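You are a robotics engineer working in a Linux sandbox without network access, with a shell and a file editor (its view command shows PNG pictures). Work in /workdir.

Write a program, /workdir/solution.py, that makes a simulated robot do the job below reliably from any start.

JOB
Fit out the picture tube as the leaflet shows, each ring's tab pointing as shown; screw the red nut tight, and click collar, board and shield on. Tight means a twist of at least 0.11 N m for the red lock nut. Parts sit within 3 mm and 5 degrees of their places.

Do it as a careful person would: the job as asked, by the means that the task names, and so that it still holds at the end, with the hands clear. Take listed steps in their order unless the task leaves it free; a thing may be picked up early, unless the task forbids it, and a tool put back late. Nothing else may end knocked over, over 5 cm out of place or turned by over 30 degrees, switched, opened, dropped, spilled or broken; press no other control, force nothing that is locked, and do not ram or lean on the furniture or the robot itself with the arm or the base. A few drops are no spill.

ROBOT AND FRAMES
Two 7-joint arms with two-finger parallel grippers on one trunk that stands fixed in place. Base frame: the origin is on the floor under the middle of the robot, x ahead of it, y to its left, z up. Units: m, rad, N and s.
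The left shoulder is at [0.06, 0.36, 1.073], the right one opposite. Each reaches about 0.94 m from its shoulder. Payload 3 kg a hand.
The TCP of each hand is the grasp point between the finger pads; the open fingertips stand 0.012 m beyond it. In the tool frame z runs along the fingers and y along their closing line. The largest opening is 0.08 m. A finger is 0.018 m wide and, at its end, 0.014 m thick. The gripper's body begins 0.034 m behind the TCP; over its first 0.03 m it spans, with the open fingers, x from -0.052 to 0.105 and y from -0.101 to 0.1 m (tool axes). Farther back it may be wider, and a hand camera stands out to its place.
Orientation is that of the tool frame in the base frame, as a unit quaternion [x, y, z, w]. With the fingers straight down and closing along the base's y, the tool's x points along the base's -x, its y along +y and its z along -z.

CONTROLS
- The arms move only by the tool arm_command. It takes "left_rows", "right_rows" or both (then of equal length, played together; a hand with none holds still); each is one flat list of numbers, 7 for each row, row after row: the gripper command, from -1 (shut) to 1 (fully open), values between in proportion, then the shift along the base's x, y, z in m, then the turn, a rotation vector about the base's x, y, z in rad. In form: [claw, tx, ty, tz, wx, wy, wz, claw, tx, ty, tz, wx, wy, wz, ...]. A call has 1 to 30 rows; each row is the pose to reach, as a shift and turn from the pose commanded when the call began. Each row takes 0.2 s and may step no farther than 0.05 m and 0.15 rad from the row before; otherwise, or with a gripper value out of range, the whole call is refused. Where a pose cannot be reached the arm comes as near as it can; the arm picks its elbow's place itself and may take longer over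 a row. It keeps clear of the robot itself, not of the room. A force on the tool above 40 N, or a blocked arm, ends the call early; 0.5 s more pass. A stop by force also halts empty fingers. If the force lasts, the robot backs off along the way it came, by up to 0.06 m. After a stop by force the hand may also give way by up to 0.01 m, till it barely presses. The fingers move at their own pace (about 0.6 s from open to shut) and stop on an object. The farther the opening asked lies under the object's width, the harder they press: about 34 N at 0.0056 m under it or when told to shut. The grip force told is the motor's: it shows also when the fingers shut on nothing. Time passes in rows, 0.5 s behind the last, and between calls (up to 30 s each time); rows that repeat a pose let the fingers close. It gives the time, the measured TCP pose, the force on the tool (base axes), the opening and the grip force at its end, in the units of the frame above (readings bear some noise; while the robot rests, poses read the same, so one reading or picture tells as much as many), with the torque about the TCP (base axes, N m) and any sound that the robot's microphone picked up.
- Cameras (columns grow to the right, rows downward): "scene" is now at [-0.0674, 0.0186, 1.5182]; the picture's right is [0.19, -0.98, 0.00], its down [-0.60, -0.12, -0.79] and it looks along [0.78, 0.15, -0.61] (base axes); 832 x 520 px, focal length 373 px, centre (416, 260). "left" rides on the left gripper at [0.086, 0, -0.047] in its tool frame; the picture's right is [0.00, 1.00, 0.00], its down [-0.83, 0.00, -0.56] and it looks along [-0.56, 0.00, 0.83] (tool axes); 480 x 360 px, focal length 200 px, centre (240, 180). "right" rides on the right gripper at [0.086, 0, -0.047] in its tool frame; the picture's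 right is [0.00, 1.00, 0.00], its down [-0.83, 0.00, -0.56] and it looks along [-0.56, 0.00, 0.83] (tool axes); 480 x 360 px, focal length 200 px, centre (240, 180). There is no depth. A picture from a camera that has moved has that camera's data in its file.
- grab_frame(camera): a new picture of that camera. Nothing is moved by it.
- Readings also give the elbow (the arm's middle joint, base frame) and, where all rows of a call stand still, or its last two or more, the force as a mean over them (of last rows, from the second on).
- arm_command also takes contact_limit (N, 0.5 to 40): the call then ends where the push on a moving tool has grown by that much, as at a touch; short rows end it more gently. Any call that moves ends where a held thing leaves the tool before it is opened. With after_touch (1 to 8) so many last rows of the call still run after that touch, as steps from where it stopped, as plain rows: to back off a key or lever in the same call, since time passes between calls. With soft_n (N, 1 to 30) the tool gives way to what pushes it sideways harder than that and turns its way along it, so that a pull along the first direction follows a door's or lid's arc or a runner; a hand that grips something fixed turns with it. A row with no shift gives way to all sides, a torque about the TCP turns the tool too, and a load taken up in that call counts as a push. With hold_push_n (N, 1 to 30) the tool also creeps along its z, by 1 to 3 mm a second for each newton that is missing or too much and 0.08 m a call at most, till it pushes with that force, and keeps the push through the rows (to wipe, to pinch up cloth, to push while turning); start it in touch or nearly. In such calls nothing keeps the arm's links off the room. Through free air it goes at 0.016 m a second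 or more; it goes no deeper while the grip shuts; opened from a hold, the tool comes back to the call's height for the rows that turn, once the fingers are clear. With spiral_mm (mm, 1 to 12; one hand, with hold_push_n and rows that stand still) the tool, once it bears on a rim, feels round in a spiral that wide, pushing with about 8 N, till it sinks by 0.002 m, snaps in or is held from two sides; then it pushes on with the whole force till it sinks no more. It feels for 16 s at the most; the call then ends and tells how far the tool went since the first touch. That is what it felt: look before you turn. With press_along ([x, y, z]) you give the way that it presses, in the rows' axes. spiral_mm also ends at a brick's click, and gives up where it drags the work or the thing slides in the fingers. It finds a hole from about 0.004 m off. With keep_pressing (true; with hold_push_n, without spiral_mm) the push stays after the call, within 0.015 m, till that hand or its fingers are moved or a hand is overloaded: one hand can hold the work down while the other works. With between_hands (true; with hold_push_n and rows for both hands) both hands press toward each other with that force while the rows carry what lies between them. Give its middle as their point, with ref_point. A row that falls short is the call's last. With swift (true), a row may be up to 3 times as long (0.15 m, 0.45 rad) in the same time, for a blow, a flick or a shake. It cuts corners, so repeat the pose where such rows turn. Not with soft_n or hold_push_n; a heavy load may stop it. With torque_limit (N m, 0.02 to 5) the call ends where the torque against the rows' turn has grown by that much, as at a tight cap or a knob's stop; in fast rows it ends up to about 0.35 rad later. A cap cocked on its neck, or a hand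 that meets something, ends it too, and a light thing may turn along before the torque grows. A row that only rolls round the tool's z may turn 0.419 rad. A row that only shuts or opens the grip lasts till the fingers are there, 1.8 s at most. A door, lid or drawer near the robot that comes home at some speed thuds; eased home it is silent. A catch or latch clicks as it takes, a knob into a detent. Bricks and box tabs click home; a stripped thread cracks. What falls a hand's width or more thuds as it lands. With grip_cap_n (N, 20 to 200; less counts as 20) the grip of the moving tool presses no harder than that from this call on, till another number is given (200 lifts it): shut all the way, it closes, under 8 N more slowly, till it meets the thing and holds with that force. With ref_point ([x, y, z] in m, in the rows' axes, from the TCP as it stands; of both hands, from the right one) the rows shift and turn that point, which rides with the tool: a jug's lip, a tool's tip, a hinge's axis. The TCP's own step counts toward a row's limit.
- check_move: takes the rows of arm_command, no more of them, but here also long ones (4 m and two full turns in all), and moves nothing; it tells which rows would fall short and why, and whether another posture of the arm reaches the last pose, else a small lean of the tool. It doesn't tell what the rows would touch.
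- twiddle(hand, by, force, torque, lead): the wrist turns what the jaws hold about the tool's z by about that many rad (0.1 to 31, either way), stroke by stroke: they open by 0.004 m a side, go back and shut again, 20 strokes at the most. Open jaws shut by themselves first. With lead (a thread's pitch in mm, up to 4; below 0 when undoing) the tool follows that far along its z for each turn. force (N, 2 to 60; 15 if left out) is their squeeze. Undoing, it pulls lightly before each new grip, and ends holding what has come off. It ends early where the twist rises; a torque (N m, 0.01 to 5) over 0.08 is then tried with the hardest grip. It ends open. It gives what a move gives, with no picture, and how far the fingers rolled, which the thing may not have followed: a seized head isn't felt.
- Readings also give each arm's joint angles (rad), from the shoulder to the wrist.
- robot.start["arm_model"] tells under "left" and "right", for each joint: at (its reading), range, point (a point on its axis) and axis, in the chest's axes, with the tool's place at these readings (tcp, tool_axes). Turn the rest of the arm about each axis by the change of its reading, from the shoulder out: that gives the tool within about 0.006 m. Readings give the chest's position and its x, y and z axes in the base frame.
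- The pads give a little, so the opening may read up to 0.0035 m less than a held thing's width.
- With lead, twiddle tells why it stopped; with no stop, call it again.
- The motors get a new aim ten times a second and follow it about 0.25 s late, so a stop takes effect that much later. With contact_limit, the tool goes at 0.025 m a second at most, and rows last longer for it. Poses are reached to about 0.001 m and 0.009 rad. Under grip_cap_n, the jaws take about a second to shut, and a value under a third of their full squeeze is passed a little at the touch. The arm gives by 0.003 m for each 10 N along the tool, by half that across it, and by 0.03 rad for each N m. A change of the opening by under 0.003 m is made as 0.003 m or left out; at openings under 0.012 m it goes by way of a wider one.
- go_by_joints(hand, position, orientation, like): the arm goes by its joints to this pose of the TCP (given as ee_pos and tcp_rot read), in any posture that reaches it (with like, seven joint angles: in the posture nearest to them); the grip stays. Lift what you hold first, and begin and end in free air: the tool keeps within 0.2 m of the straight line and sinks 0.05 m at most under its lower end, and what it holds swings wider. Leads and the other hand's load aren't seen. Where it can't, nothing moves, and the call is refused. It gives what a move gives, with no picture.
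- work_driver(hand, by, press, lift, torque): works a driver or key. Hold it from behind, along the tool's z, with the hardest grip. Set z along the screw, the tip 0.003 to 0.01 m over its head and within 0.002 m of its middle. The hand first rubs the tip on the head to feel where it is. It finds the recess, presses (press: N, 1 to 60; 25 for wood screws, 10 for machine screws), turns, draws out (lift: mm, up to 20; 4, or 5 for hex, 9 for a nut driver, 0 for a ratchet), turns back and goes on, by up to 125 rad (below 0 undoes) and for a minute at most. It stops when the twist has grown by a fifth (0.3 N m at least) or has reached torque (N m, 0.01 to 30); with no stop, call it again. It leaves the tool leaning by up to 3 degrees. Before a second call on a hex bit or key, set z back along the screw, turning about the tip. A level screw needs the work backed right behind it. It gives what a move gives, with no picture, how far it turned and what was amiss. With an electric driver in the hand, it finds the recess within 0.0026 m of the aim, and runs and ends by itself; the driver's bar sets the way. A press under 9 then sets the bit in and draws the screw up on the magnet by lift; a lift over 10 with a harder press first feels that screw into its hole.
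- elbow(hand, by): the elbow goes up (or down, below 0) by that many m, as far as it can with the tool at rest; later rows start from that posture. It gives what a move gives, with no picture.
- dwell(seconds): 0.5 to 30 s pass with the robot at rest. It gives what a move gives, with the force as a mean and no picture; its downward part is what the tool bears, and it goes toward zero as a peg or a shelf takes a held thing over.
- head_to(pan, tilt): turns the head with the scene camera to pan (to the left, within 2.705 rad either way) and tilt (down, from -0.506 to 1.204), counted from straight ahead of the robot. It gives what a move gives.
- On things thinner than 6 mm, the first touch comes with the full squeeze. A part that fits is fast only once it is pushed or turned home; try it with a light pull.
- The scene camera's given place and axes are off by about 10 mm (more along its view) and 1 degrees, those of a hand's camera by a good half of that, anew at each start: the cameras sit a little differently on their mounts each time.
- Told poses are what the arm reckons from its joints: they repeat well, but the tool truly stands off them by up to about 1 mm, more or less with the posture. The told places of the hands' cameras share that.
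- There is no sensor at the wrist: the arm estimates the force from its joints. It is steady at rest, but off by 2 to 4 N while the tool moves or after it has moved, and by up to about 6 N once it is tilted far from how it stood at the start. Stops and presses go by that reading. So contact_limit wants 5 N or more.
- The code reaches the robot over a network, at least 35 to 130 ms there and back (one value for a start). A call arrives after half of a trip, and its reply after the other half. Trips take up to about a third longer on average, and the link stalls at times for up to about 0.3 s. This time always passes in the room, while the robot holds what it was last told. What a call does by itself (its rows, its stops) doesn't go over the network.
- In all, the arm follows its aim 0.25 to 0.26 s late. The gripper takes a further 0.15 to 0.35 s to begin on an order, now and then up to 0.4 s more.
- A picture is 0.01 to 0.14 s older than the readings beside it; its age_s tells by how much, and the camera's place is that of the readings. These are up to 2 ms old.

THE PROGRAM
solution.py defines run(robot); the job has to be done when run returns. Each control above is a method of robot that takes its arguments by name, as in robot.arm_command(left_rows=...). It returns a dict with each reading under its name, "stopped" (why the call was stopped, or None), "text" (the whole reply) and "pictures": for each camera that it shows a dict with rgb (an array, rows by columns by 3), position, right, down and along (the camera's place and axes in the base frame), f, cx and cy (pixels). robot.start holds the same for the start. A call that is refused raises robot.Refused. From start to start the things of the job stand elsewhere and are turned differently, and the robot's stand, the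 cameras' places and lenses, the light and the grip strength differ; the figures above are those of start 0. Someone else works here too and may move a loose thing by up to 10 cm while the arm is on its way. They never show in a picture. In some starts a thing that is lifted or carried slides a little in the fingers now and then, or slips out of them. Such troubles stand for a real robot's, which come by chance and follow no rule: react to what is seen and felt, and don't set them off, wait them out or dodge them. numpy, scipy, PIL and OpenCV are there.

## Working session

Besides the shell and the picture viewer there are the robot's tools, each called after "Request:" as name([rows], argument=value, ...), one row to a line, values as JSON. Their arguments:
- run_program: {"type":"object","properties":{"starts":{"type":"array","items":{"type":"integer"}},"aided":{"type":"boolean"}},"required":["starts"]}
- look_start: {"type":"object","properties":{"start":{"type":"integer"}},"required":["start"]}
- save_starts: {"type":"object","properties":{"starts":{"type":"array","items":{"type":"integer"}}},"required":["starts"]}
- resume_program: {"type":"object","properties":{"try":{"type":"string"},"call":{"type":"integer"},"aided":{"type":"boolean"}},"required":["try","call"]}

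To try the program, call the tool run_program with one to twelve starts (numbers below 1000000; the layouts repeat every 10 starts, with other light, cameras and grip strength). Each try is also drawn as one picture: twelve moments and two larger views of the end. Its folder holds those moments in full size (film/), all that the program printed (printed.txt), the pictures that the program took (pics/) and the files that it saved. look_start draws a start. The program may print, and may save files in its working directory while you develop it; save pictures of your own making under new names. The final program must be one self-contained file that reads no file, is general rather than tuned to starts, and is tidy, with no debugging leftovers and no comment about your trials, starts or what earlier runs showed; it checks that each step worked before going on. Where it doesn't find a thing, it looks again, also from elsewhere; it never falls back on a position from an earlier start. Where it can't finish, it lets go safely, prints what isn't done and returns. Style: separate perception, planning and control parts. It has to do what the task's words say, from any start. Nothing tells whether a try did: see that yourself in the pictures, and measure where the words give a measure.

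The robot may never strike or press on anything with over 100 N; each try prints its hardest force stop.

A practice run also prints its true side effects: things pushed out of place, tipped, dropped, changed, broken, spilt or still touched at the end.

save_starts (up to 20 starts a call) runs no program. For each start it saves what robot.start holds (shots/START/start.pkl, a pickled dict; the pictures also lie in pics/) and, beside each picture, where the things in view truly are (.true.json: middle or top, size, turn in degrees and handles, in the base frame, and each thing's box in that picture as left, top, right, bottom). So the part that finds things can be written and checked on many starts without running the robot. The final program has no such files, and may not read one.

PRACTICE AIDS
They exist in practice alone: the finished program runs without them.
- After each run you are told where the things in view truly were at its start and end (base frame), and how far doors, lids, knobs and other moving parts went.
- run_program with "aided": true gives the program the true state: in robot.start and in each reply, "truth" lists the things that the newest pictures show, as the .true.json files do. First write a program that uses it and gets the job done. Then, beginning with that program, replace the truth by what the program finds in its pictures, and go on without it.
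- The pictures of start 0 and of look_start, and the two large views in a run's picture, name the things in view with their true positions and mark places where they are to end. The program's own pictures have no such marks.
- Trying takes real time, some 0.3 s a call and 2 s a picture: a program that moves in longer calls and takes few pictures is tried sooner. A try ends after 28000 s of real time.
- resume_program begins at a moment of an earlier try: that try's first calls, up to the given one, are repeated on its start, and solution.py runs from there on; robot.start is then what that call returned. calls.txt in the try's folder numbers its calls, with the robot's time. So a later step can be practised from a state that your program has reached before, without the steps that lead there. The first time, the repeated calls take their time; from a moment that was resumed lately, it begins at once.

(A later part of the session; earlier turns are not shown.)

```bash
cd /workdir; cat src/30_camera.py src/32_fit.py
```

```text
# ======================================================================================
# Perception
# ======================================================================================

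# Colour classes as (low, high) ranges of hue (degrees), saturation and value, in a picture
# whose white balance and brightness have been evened out.
ANY = (-999, 999)
COLOURS = {
    "purple": ((253, 310), (0.2, 9), (0.15, 9)),
    "green": ((85, 175), (0.2, 9), (0.15, 9)),
    "yellow": ((40, 75), (0.4, 9), (0.4, 9)),
    "red": ((-25, 14), (0.42, 9), (0.15, 9)),
    "blue": ((200, 252), (0.2, 9), (0.15, 9)),
    "copper": ((11, 26), (0.54, 9), (0.2, 9)),
    "brown": ((16, 36), (0.54, 9), (0.25, 9)),
    "tan": ((14, 36), (0.38, 9), (0.22, 9)),
    "wood": ((20, 42), (0.25, 0.62), (0.2, 9)),
    "table": ((20, 42), (0.25, 0.7), (0.4, 9)),
    "white": (ANY, (-9, 0.24), (0.52, 9)),
    "steel": (ANY, (-9, 0.24), (0.36, 9)),
    "grey": (ANY, (-9, 0.2), (0.33, 9)),
    "dark": (ANY, ANY, (-9, 0.42)),
    "black": (ANY, (-9, 0.5), (-9, 0.35)),
}
LOOK_ALIKE = ({"white", "steel", "grey"}, {"dark", "black"}, {"copper", "brown", "tan", "wood"})


def alike(colour, other):
    return colour == other or any({colour, other} <= group for group in LOOK_ALIKE)


def colour_match(hsv, colour):
    """How well (0 to 1) each pixel fits a colour class."""
    match = np.ones(hsv.shape[:-1], np.float32)
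    for channel, ((low, high), softness) in enumerate(zip(COLOURS[colour], (6, 0.12, 0.14))):
        inside = np.minimum(hsv[..., channel] - low, high - hsv[..., channel])
        match *= np.clip(0.5 + inside / softness, 0, 1)
    return match


def sample(image, pixels):
    """Bilinear samples of `image` at pixels[..., (column, row)]."""
    flat = pixels.reshape(-1, 2).astype(np.float32)
    padded = np.zeros((len(flat) // 1000 + 1, 1000, 2), np.float32)
    padded.reshape(-1, 2)[:len(flat)] = flat
    values = cv2.remap(image, padded, None, cv2.INTER_LINEAR, borderMode=cv2.BORDER_REPLICATE)
    values = values.reshape(-1, *image.shape[2:])[:len(flat)]
    return values.reshape(pixels.shape[:-1] + image.shape[2:])


def camera_pose(picture):
    axes = np.transpose([picture["right"], picture["down"], picture["along"]])
    return pose(picture["position"], Rotation.from_matrix(axes).as_rotvec())


class View:
    """A picture of a hand camera with the place that it was taken from."""

    def __init__(self, picture, hand, tool, gap):
        self.hand, self.tool, self.gap = hand, tool, gap
        self.rgb = np.asarray(picture["rgb"], np.uint8)
        self.focal = float(picture["f"])
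        self.centre = np.array([picture["cx"], picture["cy"]], float) - 0.5
        self.told = self.camera = camera_pose(picture)
        self.body = Body(hand_kind(round(gap / MM)), tool)
        self.maps = {}

    def finger_tint(self):
        """The colour cast, read off the grey fingers."""
        spots = [(0.0105, side * (self.gap / 2 + y), z) for side in (-1, 1)
                 for y in (0.008, 0.011, 0.014) for z in (-0.018, -0.021, -0.024)]
        colours = sample(self.rgb, self.project(apply(self.tool, np.array(spots)))[0]) + 1.0
        return np.median(colours / colours[:, 1:2], axis=0)

    def balance(self, tint):
        """Evens out the colour cast, and the brightness by that of the wood in view."""
        hsv = cv2.cvtColor(np.float32(self.rgb / (255 * tint)), cv2.COLOR_RGB2HSV)
        hsv[..., 0] = (hsv[..., 0] + 40) % 360 - 40
        wood = hsv[colour_match(hsv, "wood") > 0.5, 2]
        if len(wood) > 3000:
            hsv[..., 2] *= np.clip(0.62 / np.quantile(wood, 0.6), 0.7, 1.6)
        self.hsv, self.maps = hsv, {}
        self.open = self.open_mask()
        pixels = np.dstack(np.meshgrid(*map(np.arange, self.rgb.shape[1::-1]))).astype(float)
        self.steepness = np.float32(np.maximum(-self.rays(pixels)[..., 2], 0) * self.open)
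        self.steepness[0], self.steepness[:, 0], self.steepness[:, -1] = 0, 0, 0
        self.smooth = cv2.GaussianBlur(np.float32(self.rgb) / 255, (0, 0), 0.6)

    def colour(self, name):
        if name not in self.maps:
            self.maps[name] = colour_match(self.hsv, name)
        return self.maps[name]

    @property
    def eye(self):
        return self.camera[:3, 3]

    def project(self, points):
        """Pixels and depths of `points`."""
        local = (points - self.eye) @ self.camera[:3, :3]
        depth = np.maximum(local[..., 2], 1e-4)
        return self.centre + self.focal * local[..., :2] / depth[..., None], depth

    def rays(self, pixels):
        local = np.concatenate([(pixels - self.centre) / self.focal, np.ones_like(pixels[..., :1])], -1)
        return unit(local @ self.camera[:3, :3].T)

    def open_mask(self):
        """1 where the camera's own hand does not hide the room."""
        mask = np.ones(self.rgb.shape[:2], np.uint8)
        mask[338:] = 0
        for side in (-1, 1):
            corners = [(x, side * (self.gap / 2 + y), z) for x in (-0.014, 0.014)
                       for y, z in ((-0.004, 0.016), (0.018, 0.016), (-0.004, -0.04), (0.034, -0.04))]
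            pixels, _ = self.project(apply(self.tool, np.array(corners)))
            cv2.fillConvexPoly(mask, cv2.convexHull(np.int32(pixels.clip(-3000, 3000))), 0)
        return mask


class Calibration:
    """Finds how the hand cameras truly sit, from points that several views share."""

    MOUNT_SPREAD = np.array([8 * MM] * 3 + [0.8 * DEG] * 3)
    ARM_SPREAD = np.array([0.4 * MM] * 3 + [0.06 * DEG] * 3)

    def __init__(self):
        self.mount = {hand: np.zeros(6) for hand in HANDS}
        self.views, self.features, self.links = [], [], []
        self.points = np.zeros((0, 3))
        self.tint = {hand: np.ones(3) for hand in HANDS}

    def correct(self, view):
        view.camera = view.told @ pose(self.mount[view.hand][:3], self.mount[view.hand][3:])
        view.balance(self.tint[view.hand])

    def add(self, view):
        """Takes in a view and matches its features with those of the earlier ones."""
        self.correct(view)
        grey = cv2.cvtColor(view.rgb, cv2.COLOR_RGB2GRAY)
        sift = cv2.SIFT_create(900, contrastThreshold=0.015, enable_precise_upscale=True)
        keys, codes = sift.detectAndCompute(grey, view.open_mask())
        if len(keys) < 2:
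            return
        pixels, codes = np.array([key.pt for key in keys]), unit(np.sqrt(codes))
        for index, (other, (other_pixels, other_codes)) in enumerate(zip(self.views, self.features)):
            baseline = unit(other.eye - view.eye)
            mine, theirs = view.rays(pixels), other.rays(other_pixels)
            off_plane = np.abs(unit(np.cross(mine, baseline)) @ theirs.T)
            likeness = np.where(off_plane < 0.1, codes @ other_codes.T, 0)
            best = likeness.argmax(1)
            second, first = np.sqrt(np.abs(2 - 2 * np.partition(likeness, -2, axis=1)[:, -2:].T))
            good = (first < 0.72 * second) & (likeness.argmax(0)[best] == np.arange(len(best)))
            self.links += [((len(self.views), i), (index, best[i])) for i in np.flatnonzero(good)]
        self.views.append(view)
        self.features.append((pixels, codes))

    def _tracks(self):
        """View numbers, track numbers and pixels of the features seen three times or more."""
        first = np.cumsum([0] + [len(pixels) for pixels, _ in self.features])
        ends = np.array([[first[view] + i for view, i in link] for link in self.links]).reshape(-1, 2)
        graph = sparse.coo_matrix((np.ones(len(ends)), ends.T), (first[-1], first[-1]))
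        track = sparse.csgraph.connected_components(graph, directed=False)[1]
        view = np.repeat(np.arange(len(self.views)), np.diff(first))
        _, pair, repeats = np.unique(track * len(self.views) + view, return_inverse=True, return_counts=True)
        keep = repeats[pair] == 1
        keep &= np.bincount(track, keep)[track] >= 3
        pixels = np.concatenate([pixels for pixels, _ in self.features])
        return view[keep], np.unique(track[keep], return_inverse=True)[1], pixels[keep]

    def solve(self):
        """Bundle adjustment of the views' places, tied to the arms' readings by the mounts."""
        seen_in, track, pixels = self._tracks()
        if len(track) < 60:
            return False
        count, tracks = len(self.views), track.max() + 1
        focal = np.array([view.focal for view in self.views])[seen_in, None]
        slopes = (pixels - np.array([view.centre for view in self.views])[seen_in]) / focal
        state = np.array([self.mount[view.hand] for view in self.views] + [self.mount[h] for h in HANDS])
        ties = np.eye(count + 2)
        ties[np.arange(count), [count + HANDS.index(view.hand) for view in self.views]] = -1
        ties = np.kron(ties, np.eye(6)) / np.r_[np.tile(self.ARM_SPREAD, count), np.tile(self.MOUNT_SPREAD, 2)][:, None]
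        weight = np.ones(len(track))
        for scale in np.geomspace(6, 0.4, 14):
            cameras = np.array([view.told @ pose(s[:3], s[3:]) for view, s in zip(self.views, state)])
            axes, eyes = cameras[seen_in, :3, :3], cameras[seen_in, :3, 3]
            by_point = np.concatenate([np.tile(np.eye(2), (len(track), 1, 1)), -slopes[..., None]], 2)
            planes = by_point @ axes.transpose(0, 2, 1)
            for _ in range(2):
                normal = np.einsum("n,nki,nkj->nij", weight, planes, planes)
                total, moment = np.zeros((tracks, 3, 3)), np.zeros((tracks, 3))
                np.add.at(total, track, normal)
                np.add.at(moment, track, np.einsum("nij,nj->ni", normal, eyes))
                spreads = np.linalg.inv(total + 1e-9 * np.eye(3))
                points = np.einsum("nij,nj->ni", spreads, moment)
                local = np.einsum("nji,nj->ni", axes, points[track] - eyes)
                gain = focal[:, 0] / np.maximum(local[:, 2], 0.03)
                miss = np.einsum("nki,ni->nk", by_point, local) * gain[:, None]
                trust = (1 + (norm(miss) / scale) ** 2) ** -2 * (local[:, 2] > 0.05)
                used, weight = weight, (trust + 1e-9) * gain ** 2 / 0.3 ** 2
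            by_camera = np.concatenate([-by_point, np.cross(by_point, local[:, None])], 2)
            own, pull = np.zeros((count + 2, 6, 6)), np.zeros((count + 2, 6))
            np.add.at(own, seen_in, np.einsum("n,nki,nkj->nij", used, by_camera, by_camera))
            np.add.at(pull, seen_in, np.einsum("n,nki,nk->ni", used / gain, by_camera, miss))
            shared = np.zeros((tracks, count + 2, 6, 3))
            shared[track, seen_in] = np.einsum("n,nki,nkj->nij", used, by_camera, planes)
            shared = shared.reshape(tracks, -1, 3)
            system = sparse.block_diag(own).toarray() + ties.T @ ties
            system -= np.tensordot(shared @ spreads, shared, ([0, 2], [0, 2]))
            state = state - np.linalg.solve(system, pull.ravel() + ties.T @ ties @ state.ravel()).reshape(-1, 6)
        for view, camera in zip(self.views, cameras):
            view.camera = camera
        for hand in {view.hand for view in self.views}:
            self.tint[hand] = np.median([view.finger_tint() for view in self.views if view.hand == hand], axis=0)
        for view in self.views:
            view.balance(self.tint[view.hand])
        self.mount = dict(zip(HANDS, state[count:]))
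        sound = np.bincount(track, norm(miss) < 0.8) >= 3
        self.points = points[sound & (np.trace(spreads, axis1=1, axis2=2) < (4 * MM) ** 2)]
        return len(self.points) >= 10


def colour_samples(kind, frame, eye, rays, cell, others=()):
    """What a grid of rays would show of a part, as {colour: (points, weights)}.

    The points are in the part's frame.  Those of a colour weigh positive, those just beside
    it negative, so that a perfect match sums to 1.  `cell` is the grid's pitch at the part.
    """
    reach, index, solids = cast([Body(kind, frame), *others], eye, rays.reshape(-1, 3))
    reach, index = reach.reshape(rays.shape[:2]), index.reshape(rays.shape[:2])
    own = (index >= 0) & (index < len(kind.shape))
    names = [solid.colour for solid in solids] + ["nothing"]
    found = {}
    for colour in sorted({solid.colour for solid in kind.shape} - {None}):
        inside = own & np.array([name == colour for name in names])[index]
        if inside.sum() < 4:
            continue
        gap, nearest = ndimage.distance_transform_edt(~inside, return_indices=True)
        differs = np.array([name is not None and not alike(name, colour) for name in names])[index]
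        beside = differs & (gap * cell < max(3.5 * MM, 0.06 * kind.radius, 1.5 * cell))
        depth = np.where(own, reach, reach[tuple(nearest)])
        points, weights = [], []
        for cells, sign in ((inside, 1), (beside, -1)):
            chosen = np.flatnonzero(cells)
            chosen = chosen[np.random.default_rng(0).permutation(len(chosen))[:120]]
            points.append(eye + rays.reshape(-1, 3)[chosen] * depth.ravel()[chosen, None])
            weights.append(np.full(len(chosen), sign * inside.sum() ** 0.33 / max(len(chosen), 20)))
        found[colour] = (apply(inverse(frame), np.concatenate(points)), np.concatenate(weights))
    total = sum(weights[weights > 0].sum() for _, weights in found.values())
    return {colour: (points, weights / total) for colour, (points, weights) in found.items()}


class Template:
    """The colours that a view should show of a part at about a given pose."""

    def __init__(self, kind, frame, view, others=()):
        self.view, self.samples = view, {}
        pixels, depth = view.project(apply(frame, kind.skin))
        scale = view.focal / max(np.median(depth), 0.03)
        low = np.maximum(pixels.min(0) - 5 * MM * scale, 0)
        high = np.minimum(pixels.max(0) + 5 * MM * scale, view.rgb.shape[1::-1])
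        inside = ((pixels >= low) & (pixels <= high)).all(1).mean()
        self.size = 0.0
        if (high - low).min() > 4 and inside > 0:
            pitch = max((high - low).max() / 70, 0.7)
            grid = np.dstack(np.meshgrid(*[np.arange(a, b, pitch) for a, b in zip(low, high)]))
            others = [*others, view.body]
            self.samples = colour_samples(kind, frame, view.eye, view.rays(grid), pitch / scale, others)
            self.size = scale * inside ** 2 * bool(self.samples)

    def scores(self, frames):
        """How well the picture fits the part at each of these poses (1: perfectly)."""
        total = np.zeros(len(frames))
        local = (inverse(self.view.camera) @ frames)[:, :3].astype(np.float32)
        for colour, (points, weights) in self.samples.items():
            seen = np.float32(np.c_[points, np.ones(len(points))]) @ local.transpose(0, 2, 1)
            pixels = seen[..., :2] * (self.view.focal / np.maximum(seen[..., 2:], 1e-3)) + self.view.centre
            total += sample(self.view.colour(colour), pixels) @ weights
        return total


def colour_scores(templates, frames):
    sizes = np.array([template.size for template in templates])
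    return sizes @ [template.scores(frames) for template in templates] / max(sizes.sum(), 1e-9)


def visible_edges(kind, frame, view, others):
    """The edges of a part that a view should show: points and directions in the part's
    frame, and the colours on their two sides (None where unknown or the same)."""
    eye = apply(inverse(frame), view.eye)
    spacing = max(2 * norm(eye) / view.focal, kind.radius / 40)
    edges = [(*solid.edges(eye, spacing), number) for number, solid in enumerate(kind.shape) if solid.sharp]
    points, directions = (np.concatenate([edge[k] for edge in edges]) for k in (0, 1))
    owner = np.concatenate([np.full(len(edge[0]), edge[2]) for edge in edges])
    pixels, across = edge_pixels(view, frame, points, directions)
    keep = ((pixels > 6) & (pixels < np.subtract(view.rgb.shape[1::-1], 7))).all(1)
    points, directions, owner, pixels, across = (a[keep] for a in (points, directions, owner, pixels, across))
    bodies = [Body(kind, frame), *others, view.body]
    rays = view.rays(np.concatenate([pixels + shift * across for shift in (-0.3, 0.3, -3, 3)]))
    reach, index, solids = cast(bodies, view.eye, rays)
    behind, index = reach.reshape(4, -1) - norm(apply(frame, points) - view.eye), index.reshape(4, -1)
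    mine = index[:2] == owner
    outline = (mine[0] != mine[1]) & (np.where(mine[0], behind[1], behind[0]) > -1.5 * MM)
    crease = mine.all(0) & (behind[:2].max(0) > -0.6 * MM)
    names = np.array([solid.colour for solid in solids] + [None], object)
    at_hand = (index >= len(solids) - len(view.body.kind.shape)).any(0)
    keep = (outline | crease) & ~at_hand
    sides = names[index[:2, keep]]
    sides[:, [alike(*pair) for pair in sides.T]] = None
    return points[keep], directions[keep], sides


def edge_pixels(view, frame, points, directions):
    """Where edge points lie in a view, and the unit steps across the edges there."""
    pixels = view.project(apply(frame, points))[0]
    along = unit(view.project(apply(frame, points + 0.1 * MM * directions))[0] - pixels)
    return pixels, np.c_[-along[:, 1], along[:, 0]]


def match_edges(view, pixels, across, sides, slack):
    """How far across each edge the picture's edge lies, and how clear that is (0 to 1)."""
    offsets = np.arange(-2.5 * slack - 2, 2.5 * slack + 2.1, 0.5)
    line = pixels[:, None] + offsets[:, None] * across[:, None]
    colours = sample(view.smooth, line)
    slope = norm(colours[:, 2:] - colours[:, :-2])[:, 1:-1]
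    change = np.zeros(line.shape[:2])
    for colour in set(sides.ravel()) - {None}:
        sign = (sides[1] == colour) * 1.0 - (sides[0] == colour)
        change += sign[:, None] * sample(view.colour(colour), line)
    known = (sides != None).any(0)[:, None]  # noqa: E711
    expected = np.where(known, np.clip(0.3 + 1.5 * (change[:, 4:] - change[:, :-4]), 0, 1), 0.5)
    offsets = offsets[2:-2]
    peak = (slope[:, 1:-1] >= slope[:, 2:]) & (slope[:, 1:-1] > slope[:, :-2])
    clear = (slope / (slope + 0.08) * expected)[:, 1:-1] * peak
    best = (clear * np.exp(-0.5 * (offsets[1:-1] / slack) ** 2)).argmax(1)
    rows = np.arange(len(best))
    before, top, after = (slope[rows, best + k] for k in range(3))
    fine = 0.25 * (before - after) / np.minimum(before - 2 * top + after, -1e-6)
    return offsets[best + 1] + np.clip(fine, -0.25, 0.25), clear[rows, best]


def best_turn(kind, frame, views, others, span):
    """The turn about its axis, within `span`, at which a round part's blocks lie best on the pictures' edges."""
    blocks, body = (Kind(kind.name, [solid for solid in kind.shape if isinstance(solid, sort)]) for sort in (Box, Cone))
    turns = np.arange(-span, span, 0.4 * DEG)
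    scores = -(turns / span) ** 2
    for view in views:
        points, directions, _ = visible_edges(blocks, frame, view, [Body(body, frame), *others])
        for number, turn in enumerate(turns if len(points) else ()):
            pixels, across = edge_pixels(view, frame @ upright((0, 0, 0), turn), points, directions)
            steps = np.array([across, across[:, ::-1] * (-1, 1)])
            slope, other_way = norm(sample(view.smooth, pixels + steps) - sample(view.smooth, pixels - steps))
            scores[number] += (np.maximum(slope - other_way, 0) / (slope + 0.08)).sum()
    return turns[ndimage.gaussian_filter1d(scores, 1).argmax()]


class Fit:
    """Finds the pose of a part in some views, near a guess.

    `doubt` holds the guess's likely error along and about the axes of the pose `pivot` (else
    the base's axes through the part); `others` are bodies that may hide the part.
    Results: frame, score (colours), support (edges).
    """

    def __init__(self, kind, views, guess, doubt, pivot=None, others=(), search=True):
        self.kind, self.views, self.guess, self.others = kind, views, guess, list(others)
        pivot = pose(guess[:3, 3]) if pivot is None else pivot
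        self.basis = np.kron(np.eye(2), pivot[:3, :3]) * doubt
        self.basis[:3, 3:] = np.cross(self.basis[3:, 3:].T, guess[:3, 3] - pivot[:3, 3]).T
        self.frame, self.support, self.error = guess, 0.0, np.array(doubt)
        if search:
            self._search()
        for slack in (2.0, 1.2, 0.8):
            self._snap(slack)
            if kind is YOKE and slack == 2.0:
                self._turn()
        self.score = colour_scores(self._templates(), self.frame[None])[0]
        self.merit = self.score + self.support
        self.good = self.score > 0.2 and self.support > 0.5

    def _templates(self):
        return [Template(self.kind, self.frame, view, self.others) for view in self.views]

    def _search(self):
        """A narrowing random search for the pose at which the colours fit best."""
        random, middle, width = np.random.default_rng(0), np.zeros(6), np.full(6, 1.2)
        for round_number in range(6):
            if round_number % 3 == 0:
                templates = self._templates()
            tries = middle + width * np.r_[np.zeros((1, 6)), random.normal(size=(250, 6))]
            steps = tries @ self.basis.T
            frames = np.tile(self.guess, (len(steps), 1, 1))
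            frames[:, :3, :3] = Rotation.from_rotvec(steps[:, 3:]).as_matrix() @ self.guess[:3, :3]
            frames[:, :3, 3] += steps[:, :3]
            order = np.argsort(0.004 * (tries ** 2).sum(1) - colour_scores(templates, frames))
            middle, width = tries[order[0]], 0.45 * width + 0.3 * tries[order[:12]].std(0)
            self.frame = frames[order[0]]

    def _turn(self):
        """Finds the turn of a part that shows it only by a few small blocks."""
        turn = upright((0, 0, 0), best_turn(self.kind, self.frame, self.views, self.others, 15 * DEG))
        self.frame = self.frame @ turn
        self.guess = self.guess @ upright((0, 0, 0), yaw_of(inverse(self.guess) @ self.frame))

    def _snap(self, slack):
        """Gauss-Newton steps that lay the part's edges on those in the pictures."""
        edges = [(view, *visible_edges(self.kind, self.frame, view, self.others)) for view in self.views]
        edges = [edge for edge in edges if len(edge[1]) > 8]
        prior = np.linalg.inv(self.basis @ self.basis.T)
        for _ in range(4 if edges else 0):
            system, pull, agree = prior.copy(), prior @ step_between(self.frame, self.guess), []
            for view, points, directions, sides in edges:
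                pixels, across = edge_pixels(view, self.frame, points, directions)
                miss, clear = match_edges(view, pixels, across, sides, slack)
                world = apply(self.frame, points)
                slope = np.c_[across, -(across * (pixels - view.centre)).sum(1) / view.focal]
                slope = slope @ view.camera[:3, :3].T * view.focal / view.project(world)[1][:, None]
                slope = np.c_[slope, np.cross(world - self.frame[:3, 3], slope)]
                weight = clear / (1 + (miss / (0.6 * slack)) ** 2) ** 2 * min(1, 150 / len(miss)) / 0.7 ** 2
                system += slope.T @ (slope * weight[:, None])
                pull += slope.T @ (weight * miss)
                agree.append((clear > 0.15) & (np.abs(miss) < 1))
            self.frame = nudged(self.frame, np.linalg.solve(system, pull))
            self.support = np.concatenate(agree).mean()
            self.error = np.sqrt(np.diag(np.linalg.inv(system)))
```

```bash
cd /workdir; cat src/34_search.py src/40_scene.py src/42_tracking.py
```

```text
class Area:
    """A level rectangle: the pose of its middle and half its sizes along x and y."""

    def __init__(self, frame, half):
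        self.frame, self.half = frame, np.asarray(half, float)

    @property
    def level(self):
        return self.frame[2, 3]

    def inset(self, points):
        """How far inside the rectangle's edges points lie, as seen from above."""
        return (self.half - np.abs(apply(inverse(self.frame), points)[..., :2])).min(-1)

    def around(self, point, reach):
        return Area(placed_at(self.frame, np.r_[point[:2], self.level]), (reach, reach))


class TopView:
    """Views merged into pictures of an area from straight above, at any height over it."""

    def __init__(self, views, area, cell):
        self.views, self.cell, self.layers = views, cell, {}
        self.corner = area.frame @ pose((*-area.half, 0))
        self.size = tuple(np.ceil(2 * area.half / cell).astype(int) + 1)

    def place(self, column, row):
        return apply(self.corner, self.cell * np.stack([column, row, 0 * row], -1))

    def warp(self, view, image, height):
        """A view's image as it falls on the level at `height`."""
        grid = self.corner @ [[self.cell, 0, 0], [0, self.cell, 0], [0, 0, height], [0, 0, 1]]
        lens = np.array([[view.focal, 0, view.centre[0]], [0, view.focal, view.centre[1]], [0, 0, 1]])
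        matrix = lens @ (inverse(view.camera) @ grid)[:3]
        depth = matrix[2, 0] * np.arange(self.size[0]) + matrix[2, 1] * np.arange(self.size[1])[:, None] + matrix[2, 2]
        warped = cv2.warpPerspective(image, matrix, self.size, flags=cv2.INTER_LINEAR | cv2.WARP_INVERSE_MAP)
        return warped * (depth > 0.03)

    def layer(self, colour, height):
        """The match with a colour at that height; nearer and steeper views count for more."""
        step = round(height / (4 * MM))
        if (colour, step) not in self.layers:
            total, weights = 0, 1e-9
            for view in self.views:
                weight = view.steepness ** 6 / np.float32(view.eye[2] - self.corner[2, 3]) ** 4
                total = total + self.warp(view, view.colour(colour) * weight, step * 4 * MM)
                weights = weights + self.warp(view, weight, step * 4 * MM)
            self.layers[colour, step] = np.float32(total / weights)
        return self.layers[colour, step]

    def candidates(self, kind, lifts):
        """Yields upright poses for a part at one of the `lifts` with their scores, best first."""
        margin = int(np.ceil((1.06 * kind.radius + 5 * MM) / self.cell)) + 1
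        ticks = np.arange(-margin, margin + 0.1, 0.5) * self.cell
        rays = unit(np.dstack([*np.meshgrid(ticks, ticks), np.full((len(ticks),) * 2, -20.0)]))
        samples = colour_samples(kind, np.eye(4), 20 * UP, rays, ticks[1] - ticks[0])
        yaws = spread(0, kind.period, min(15 * DEG, 2.5 * self.cell / kind.radius))
        best, choice = np.full(self.size[::-1], -9.0, np.float32), np.zeros(self.size[::-1], int)
        options = list(itertools.product(lifts, yaws))
        for number, (lift, yaw) in enumerate(options):
            score = np.zeros_like(best)
            for colour, (points, weights) in samples.items():
                points = apply(upright(UP * lift, yaw), points)
                cells = np.round(points[:, :2] / self.cell).astype(int).clip(-margin, margin) + margin
                bands = np.round((points[:, 2] - lift) / (4 * self.cell))
                for band in np.unique(bands):
                    kernel, mine = np.zeros((2 * margin + 1,) * 2, np.float32), bands == band
                    np.add.at(kernel, (cells[mine, 1], cells[mine, 0]), weights[mine])
                    score += cv2.filter2D(self.layer(colour, points[mine, 2].mean()), -1, kernel)
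            choice[score > best] = number
            best = np.maximum(best, score)
        while best.max() > 0.1:
            row, column = np.unravel_index(best.argmax(), best.shape)
            lift, yaw = options[choice[row, column]]
            yield self.corner @ upright((column * self.cell, row * self.cell, lift), yaw), best[row, column]
            cv2.circle(best, (int(column), int(row)), int(0.8 * kind.radius / self.cell), -9.0, -1)


def amid_wood(views, points):
    """Which points have wood round them in the views that show them."""
    wood, seen = 0, 0
    for view in views:
        pixels, mask = view.project(points)[0], np.float32(view.steepness > 0.3)
        wood = wood + sample(cv2.blur(view.colour("table") * mask, (41, 41)), pixels)
        seen = seen + sample(cv2.blur(mask, (41, 41)), pixels)
    return wood > 0.2 * seen


def find_table(views, points):
    """The table top: the wooden rectangle on the level where most feature points lie, or None."""
    heights = np.sort(points[amid_wood(views, points), 2])
    if len(heights) < 8:
        return None
    counts = np.searchsorted(heights, heights + 0.025) - np.arange(len(heights))
    level = heights[counts.argmax() + counts.max() // 5]
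    top = TopView(views, Area(pose((0.7, 0, level)), (0.7, 1.1)), 5 * MM)
    wood = ndimage.binary_opening(top.layer("table", 0) > 0.6, np.ones((3, 3)))
    labels, count = ndimage.label(ndimage.binary_dilation(wood, iterations=6))
    if not count:
        return None
    wood &= labels == np.bincount(labels[labels > 0]).argmax()
    cells, rim = (top.place(*np.nonzero(mask)[::-1]) for mask in (wood, wood & ~ndimage.binary_erosion(wood)))

    def straightness(frame):
        offsets = (rim @ frame[:3, :2] + 3) / top.cell
        return sum((ndimage.gaussian_filter1d(np.bincount(np.int32(row * 4)) * 1.0, 4) ** 2).sum() for row in offsets.T)
    yaw = yaw_of(max((upright(UP * level, yaw) for yaw in np.arange(0, 90, 0.5) * DEG), key=straightness))
    boxes = []
    for frame in (upright(UP * level, yaw), upright(UP * level, yaw - np.pi / 2)):
        low, high = np.quantile(cells @ frame[:3, :2], (0.005, 0.995), axis=0)
        boxes.append(Area(frame @ pose((*(low + high) / 2, 0)), (high - low) / 2))
    table = min(boxes, key=lambda box: box.half[0])
    return Area(shifted(table.frame, grain_height(views, table) * UP), table.half + 5 * MM)


def grain_height(views, area):
    """The height over an area at which the wood's grain agrees best between the views."""
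    top, heights = TopView(views, area, 2.5 * MM), np.arange(-14, 8.1, 2) * MM
    grains = []
    for view in views:
        grey = np.log(view.smooth.sum(2) + 0.05)
        wood = cv2.erode(np.float32(view.colour("table") > 0.5) * view.steepness, np.ones((9, 9)))
        grains.append(np.clip(grey - cv2.GaussianBlur(grey, (0, 0), 3), -0.04, 0.04) * wood)
    agreement = []
    for height in heights:
        layers = np.array([top.warp(view, grain, height) for view, grain in zip(views, grains)])
        together, apart = (cv2.resize(sums, (5, 11), interpolation=cv2.INTER_AREA).ravel()
                           for sums in (layers.sum(0) ** 2, (layers ** 2).sum(0)))
        agreement.append(together / (apart + 1e-5))
    agreement = np.array(agreement).T
    best = agreement[:, 1:-1].argmax(1)
    before, peak, after = (agreement[np.arange(len(best)), best + k] for k in range(3))
    sharpness = 2 * peak - before - after
    levels = heights[best + 1] + (after - before) / np.maximum(sharpness, 1e-6) * MM
    clear = (peak > np.maximum(before, after)) & (sharpness >= np.median(sharpness))
    return np.quantile(levels[clear], 0.3) if clear.any() else 0.0


def best_views(views, point, count):
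    """The views that show a point from nearest by."""
    def distance(view):
        pixel, depth = view.project(point)
        shown = depth > 0.03 and np.abs(pixel - view.centre).max() < 400 and sample(view.steepness, pixel) > 0
        return norm(point - view.eye) if shown else np.inf
    return [view for view in sorted(views, key=distance)[:count] if np.isfinite(distance(view))]


def turned_to_mark(kind, frame, views, others):
    """A ring's or the yoke's pose, turned so that its front lies where its tab or terminal shows.

    If no view shows that mark, the front is put on the side that is seen least.
    """
    bearings = np.arange(72) * 5 * DEG
    outward = heading(bearings)
    if kind is YOKE:
        colour, points, normals = "tan", 26.5 * MM * outward + 28 * MM * UP, outward
    else:
        colour, points, normals = kind.shape[0].colour, 30 * MM * outward + kind.height * UP, UP
    points, normals = apply(frame, points), normals @ frame[:3, :3].T
    shown, weights = np.full(72, 0.3), np.ones(72)
    for view in views:
        pixels, depth = view.project(points)
        rays = unit(points - view.eye)
        weight = (np.maximum(-(rays * normals).sum(1) - 0.15, 0) / depth) ** 2 * (sample(view.steepness, pixels) > 0)
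        weight *= cast(others, view.eye, rays)[0] > norm(points - view.eye)
        shown, weights = shown + weight * sample(view.colour(colour), pixels), weights + weight
    evidence = ndimage.gaussian_filter1d(shown / weights, 3 if kind is YOKE else 1.5, mode="wrap")
    return frame @ upright((0, 0, 0), bearings[evidence.argmax()])


def paler_way_round(frame, views):
    """The ring board's pose or the one with the same posts the other way round, by its pale wood."""
    strip = np.array(list(itertools.product((65, 80), range(-120, 121, 10), [8]))) * MM

    def paleness(candidate):
        return sum(sample(view.hsv[..., 2] * view.colour("wood"), view.project(apply(candidate, strip))[0]).mean()
                   for view in views)
    return max(frame, frame @ upright((-40 * MM, 0, 0), np.pi), key=paleness)


def measure(kind, views, guess, slack, others=(), turned=False):
    """Fits a loose thing that lies within about `slack` of a guess, level or leaning.

    `turned` says that the guess may be turned quite wrongly.
    """
    turn, lean = np.clip(2 * slack / kind.radius, 2 * DEG, 15 * DEG), min(10 * DEG, 6 * MM / kind.radius)
    fits = []
    for yaw in (0.0, *kind.mistakes) if turned else (0.0,):
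        start = guess @ upright((0, 0, 0), yaw)
        fits.append(Fit(kind, views, upright(start[:3, 3], yaw_of(start)),
                        [slack, slack, min(slack, 4 * MM), 0.2 * DEG, 0.2 * DEG, turn], others=others))
        if kind.name not in (TUBE.name, TRAY.name):
            fits.append(Fit(kind, views, start, [slack, slack, slack, lean, lean, turn], others=others))
            fits[-1].merit -= 0.06
    fit = max(fits, key=lambda fit: fit.merit)
    if turned and kind in (YOKE, TRAY, *RINGS):
        guess = paler_way_round(fit.frame, views) if kind is TRAY else turned_to_mark(kind, fit.frame, views, others)
        lean = 3 * DEG if tilt_of(guess) > 1 * DEG else 0.2 * DEG
        fit = Fit(kind, views, guess, [2 * MM] * 3 + [lean, lean, min(turn, 5 * DEG)], others=others, search=False)
    return fit


def search(kind, views, area, others=(), taken=(), count=1):
    """The `count` best fits of a kind of part in an area, away from the `taken` bodies."""
    cell = max(2 * MM, round(kind.radius / 20, 3))
    lifts = (4 * MM, 16 * MM) if kind.height < 10 * MM and kind is not COIL else (0.0,)
    fits, scores = [], []
    for frame, score in TopView(views, area, cell).candidates(kind, lifts):
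        if any(body.distance(apply(frame, kind.skin)).min() < -2 * MM or
               norm(body.frame[:3, 3] - frame[:3, 3]) < 15 * MM for body in taken):
            continue
        if len(scores) >= count and (score < 0.6 * scores[count - 1] or len(scores) >= count + 3):
            break
        scores.append(score)
        near = best_views(views, frame[:3, 3], 4)
        if near:
            fits.append(measure(kind, near, frame, max(4 * MM, cell), others, turned=True))
    return sorted((fit for fit in fits if fit.good), key=lambda fit: -fit.merit)[:count]


def silhouettes(view, bodies):
    """1 where a view shows one of the bodies, or nearly."""
    mask = np.zeros_like(view.steepness)
    for body in bodies:
        for solid in body.kind.shape:
            pixels, depth = view.project(apply(body.frame, solid.edges(UP, 8 * MM)[0]))
            if depth.min() > 0.03:
                hull = cv2.convexHull(np.int32(pixels))
                cv2.fillConvexPoly(mask, hull, 1)
                cv2.polylines(mask, [hull], True, 1, 5)
    return mask


def find_leaflet(views, points, table, bodies):
    """The leaflet as a sloping slab through the feature points over the table, or None."""
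    points = points[(points[:, 2] > table.level + 0.02) & (table.inset(points) > 0)]
    if len(points) < 15:
        return None
    triples = points[np.random.default_rng(0).integers(len(points), size=(600, 3))]
    normals = unit(np.cross(triples[:, 1] - triples[:, 0], triples[:, 2] - triples[:, 0]))
    on = np.abs(np.einsum("tpi,ti->tp", points - triples[:, :1], normals)) < 4 * MM
    on &= (np.abs(np.abs(normals[:, 2]) - 0.55) < 0.35)[:, None]
    points = points[on[on.sum(1).argmax()]]
    if len(points) < 15:
        return None
    normal = np.linalg.svd(points - points.mean(0), full_matrices=False)[2][2]
    normal, along = normal * np.sign(normal[2]), unit(np.cross(UP, normal * np.sign(normal[2])))
    frame = np.eye(4)
    frame[:3] = np.c_[along, np.cross(normal, along), normal, points.mean(0)]
    frame = frame @ pose((0, (table.level - frame[2, 3]) / frame[2, 1], 0))
    sideways = np.arange(-100, 101) * 4 * MM
    grid = apply(frame, np.dstack(np.meshgrid(sideways, np.arange(0.01, 0.12, 0.01), 0)))
    paper, weights = 0, 0.1
    for view in views:
        pixels = view.project(grid)[0]
        weight = sample(view.steepness * (1 - silhouettes(view, bodies)), pixels)
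        paper, weights = paper + (weight * (1 - sample(view.colour("wood"), pixels))).sum(0), weights + weight.sum(0)
    runs = ndimage.label((paper / weights > 0.6) & (table.inset(grid[0]) > 0))[0]
    if not runs.any():
        return None
    ends = sideways[runs == np.bincount(runs[runs > 0]).argmax()][[0, -1]] / MM
    return Body(Kind("leaflet", [Box(None, ends, (0, 320), (-200, 2))]), frame)


class Clutter:
    """Whatever else stands on the table, as a grid of distances to it.

    Space counts as free where two views look through it at bare wood or at a known body.
    Tall things are taken to overhang at the top.
    """

    CELL = 8 * MM

    def __init__(self, views, table, bodies):
        top = TopView(views, table, self.CELL)
        levels, free = np.arange(0, 0.28, self.CELL), 0
        for view in views:
            wood = cv2.morphologyEx(cv2.medianBlur(view.colour("wood"), 3), cv2.MORPH_OPEN, np.ones((5, 5)))
            clear = np.maximum(wood > 0.5, silhouettes(view, bodies)) * view.open
            free += np.array([top.warp(view, clear, level) > 0.7 for level in levels])
        heights = self.CELL * (np.cumsum(free >= 2, 0) == 0).sum(0)
        heights *= table.inset(top.place(*np.meshgrid(*map(np.arange, top.size)))) > 0.025
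        heights *= ndimage.binary_opening(heights > 0, np.ones((2, 2)))
        tall = ndimage.binary_opening(heights > 0.14, np.ones((2, 2)))
        overhang = (ndimage.distance_transform_edt(~tall) * self.CELL < 0.045) & tall.any()
        solid = (levels[:, None, None] < heights) | (overhang & (levels > 0.14)[:, None, None])
        solid[0, -1, -1] = True
        self.corner, self.grid = top.corner, (ndimage.distance_transform_edt(~solid) - 1) * self.CELL

    def distance(self, points):
        cells = apply(inverse(self.corner), points)[:, ::-1] / self.CELL
        inside = np.clip(cells, 0, np.subtract(self.grid.shape, 1))
        near, beyond = ndimage.map_coordinates(self.grid, inside.T, order=1), norm(cells - inside) * self.CELL
        return np.where(beyond > 0, np.hypot(np.maximum(near, 0), beyond), near)


class Part(Body):
    """A thing of the job.  `views` holds the views taken of it where it now lies."""

    def __init__(self, kind, seat=None):
        super().__init__(kind, None)
        self.seat, self.lost, self.views, self.misses = seat, True, [], []


class Scene:
    """What is known of the table and of all that is on it."""

    def __init__(self, table):
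        self.table, self.clutter, self.fixtures = table, None, []
        self.tube, self.tray = Part(TUBE), Part(TRAY)
        self.parts = [Part(kind, seat) for kind, seat in LEAFLET]
        self.loose = list(self.parts)

    @property
    def things(self):
        return [self.tube, *self.loose, self.tray]

    def others(self, *without):
        return [thing for thing in self.things if thing.frame is not None and thing not in without]

    def seat_of(self, part):
        return self.tube.frame @ part.seat

    def height_on_neck(self, part):
        """How far over its seat a part sits round the neck; infinite if it is elsewhere."""
        offset = part.frame[:3, 3] - self.seat_of(part)[:3, 3]
        return offset[2] if norm(offset[:2]) < 4 * MM else np.inf

    def burdens(self, part):
        """The loose parts that lie on a part or against it."""
        return [other for other in self.loose if other is not part and other.frame is not None
                and part.distance(apply(other.frame, other.kind.skin), 0.01).min() < 3 * MM
                and other.frame[2, 3] > part.frame[2, 3] - 3 * MM]

    def mount(self, part):
        """From now on the part counts as a piece of the tube."""
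        self.loose.remove(part)
        shape = self.tube.kind.shape + [Moved(solid, part.seat) for solid in part.kind.shape]
        self.tube.kind = Kind(TUBE.name, shape, TUBE.period, TUBE.mistakes)

    def floor(self, points):
        """The level of the table or the ring board under each point."""
        on_tray = self.tray.frame is not None and Area(self.tray.frame, TRAY.shape[0].high[:2]).inset(points) > -MM
        return self.table.level + TRAY.shape[0].high[2] * on_tray

    def distance(self, points, without=None, reach=0.1):
        """The distance of points from all but the floor; beyond `reach`, a lower bound of it.

        Walls are assumed behind the table and a little beyond its ends.  Till the things on it
        are mapped, the whole table counts as covered.
        """
        local = apply(inverse(self.table.frame), points)
        distances = np.minimum(self.table.half[0] - local[:, 0], self.table.half[1] + 0.23 - np.abs(local[:, 1]))
        if self.clutter is None:
            return np.minimum(distances, np.maximum(local[:, 2] - 0.24, -self.table.inset(points)))
        bodies = self.others(without, self.tray) + self.fixtures
        if self.tray.frame is not None:
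            bodies.append(Body(POSTS, self.tray.frame))
        return np.min([distances, self.clutter.distance(points), *(body.distance(points, reach) for body in bodies)], 0)


SEARCH_ORDER = [kind.name for kind in (TUBE, COIL, YOKE, BOARD, *RINGS, NUT, SPACER, COLLAR, TRAY, SHIELD)]


def find_things(scene, things, views, area):
    """Searches an area for some lost things, the plainest first."""
    for name in SEARCH_ORDER:
        wanted = [thing for thing in things if thing.lost and thing.kind.name == name]
        if wanted:
            known = [thing for thing in scene.things if not thing.lost]
            taken = [thing for thing in known if not {thing.kind, wanted[0].kind} & {TRAY, COIL}]
            for thing, fit in zip(wanted, search(wanted[0].kind, views, area, known, taken, len(wanted))):
                thing.frame, thing.views, thing.lost = fit.frame, list(fit.views), False


def review(scene, views, area):
    """Marks as lost the things in an area that the views do not show at their places."""
    for thing in scene.others():
        if area.inset(thing.frame[:3, 3]) > 0:
            near = best_views(views, thing.frame[:3, 3], 2)
            doubt = [MM, MM, MM, 0.2 * DEG, 0.2 * DEG, 0.5 * DEG]
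            if near and not Fit(thing.kind, near, thing.frame, doubt, others=scene.others(thing), search=False).good:
                thing.lost = True


def confirm(scene, part, views):
    """Measures a loose part anew in close views; it counts as lost if it is not where it was."""
    others = scene.others(part)
    fit = measure(part.kind, views, part.frame, 4 * MM, others, turned=part.kind is YOKE)
    moved = norm(fit.frame[:3, 3] - part.frame[:3, 3])
    part.lost = not fit.good or moved > 12 * MM
    if not part.lost:
        part.views = views + part.views[:3] * bool(moved < 5 * MM)
        whole = measure(part.kind, part.views, fit.frame, 1.5 * MM, others, turned=part.kind is YOKE)
        part.frame = (whole if whole.support > 0.8 * fit.support else fit).frame


def level_axes(tool, point):
    """A pose at `point` with y along the hand's closing line and x level."""
    across = unit(np.cross(tool[:3, 1], UP))
    frame = pose(point)
    frame[:3, :3] = np.c_[across, tool[:3, 1], np.cross(across, tool[:3, 1])]
    return frame


def held_pose(scene, part, grip, view):
    """The pose of a held part in the tool frame, or None if it does not show there."""
    pivot = level_axes(view.tool, apply(view.tool, 7 * MM * UP))
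    spin = 1 if part.kind.period else 0.01
    doubts = {"firm": [1 * MM, 0.3 * MM, 0.5 * MM, 0.7 * DEG, 2 * DEG, 2 * DEG * spin],
              "slid": [4 * MM, 0.5 * MM, 4 * MM, 1.5 * DEG, 12 * DEG, 5 * DEG * spin]}
    if part.kind is COIL:
        doubts["firm"][3:], doubts["slid"][3:] = np.array([(6, 2, 3), (12, 8, 6)]) * DEG
    firm, slid = (Fit(part.kind, [view], view.tool @ grip, doubt, pivot, scene.others(part)) for doubt in doubts.values())
    fit = slid if slid.merit > firm.merit + 0.12 else firm
    return inverse(view.tool) @ fit.frame if fit.good else None


def track_tube(scene, views, slack, hidden_by=()):
    """Measures the tube anew where it stands; it counts as lost if it is not there."""
    doubt = [slack, slack, slack if len(views) > 2 else 0.05 * MM, 0.02 * DEG, 0.02 * DEG, 5 * slack]
    fit = Fit(scene.tube.kind, views, scene.tube.frame, doubt, others=[*scene.others(scene.tube), *hidden_by], search=slack > MM)
    scene.tube.lost = fit.support < 0.45
    if not scene.tube.lost:
        scene.tube.frame = fit.frame


def fitted_pose(scene, part, goal, views):
    """Where a part that was brought to the tube has ended up, or None if it is not on the tube."""
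    others, spin = scene.others(part), 1 if part.kind.period else 0.01
    side = 3 * MM if part.kind in (COIL, SHIELD) else 0.5 * MM
    tilt = min(10 * DEG, 8 * MM / part.kind.radius) if part.kind in (COIL, BOARD, SHIELD) else 1 * DEG
    home = Fit(part.kind, views, goal, [side / 3, side / 3, 1.5 * MM, 0.7 * DEG, 0.7 * DEG, 5 * DEG * spin], others=others)
    home.merit += 0.1
    hung = [Fit(part.kind, views, raised(goal, height), [side, side, 5 * MM, tilt, tilt, 15 * DEG * spin], others=others)
            for height in (8 * MM, 20 * MM, 34 * MM)]
    fits = [fit for fit in (home, *hung) if fit.good]
    return max(fits, key=lambda fit: fit.merit).frame if fits else None


def misfit(part, frame, goal):
    """How far a part is from its place, as a share of what is allowed."""
    step = step_between(goal, frame)
    turn = abs(wrap(step[5], part.kind.period)) if part.kind.period else 0
    return max(norm(step[:3]) / (3 * MM), norm(step[3:5]) / (5 * DEG), turn / (5 * DEG))
```

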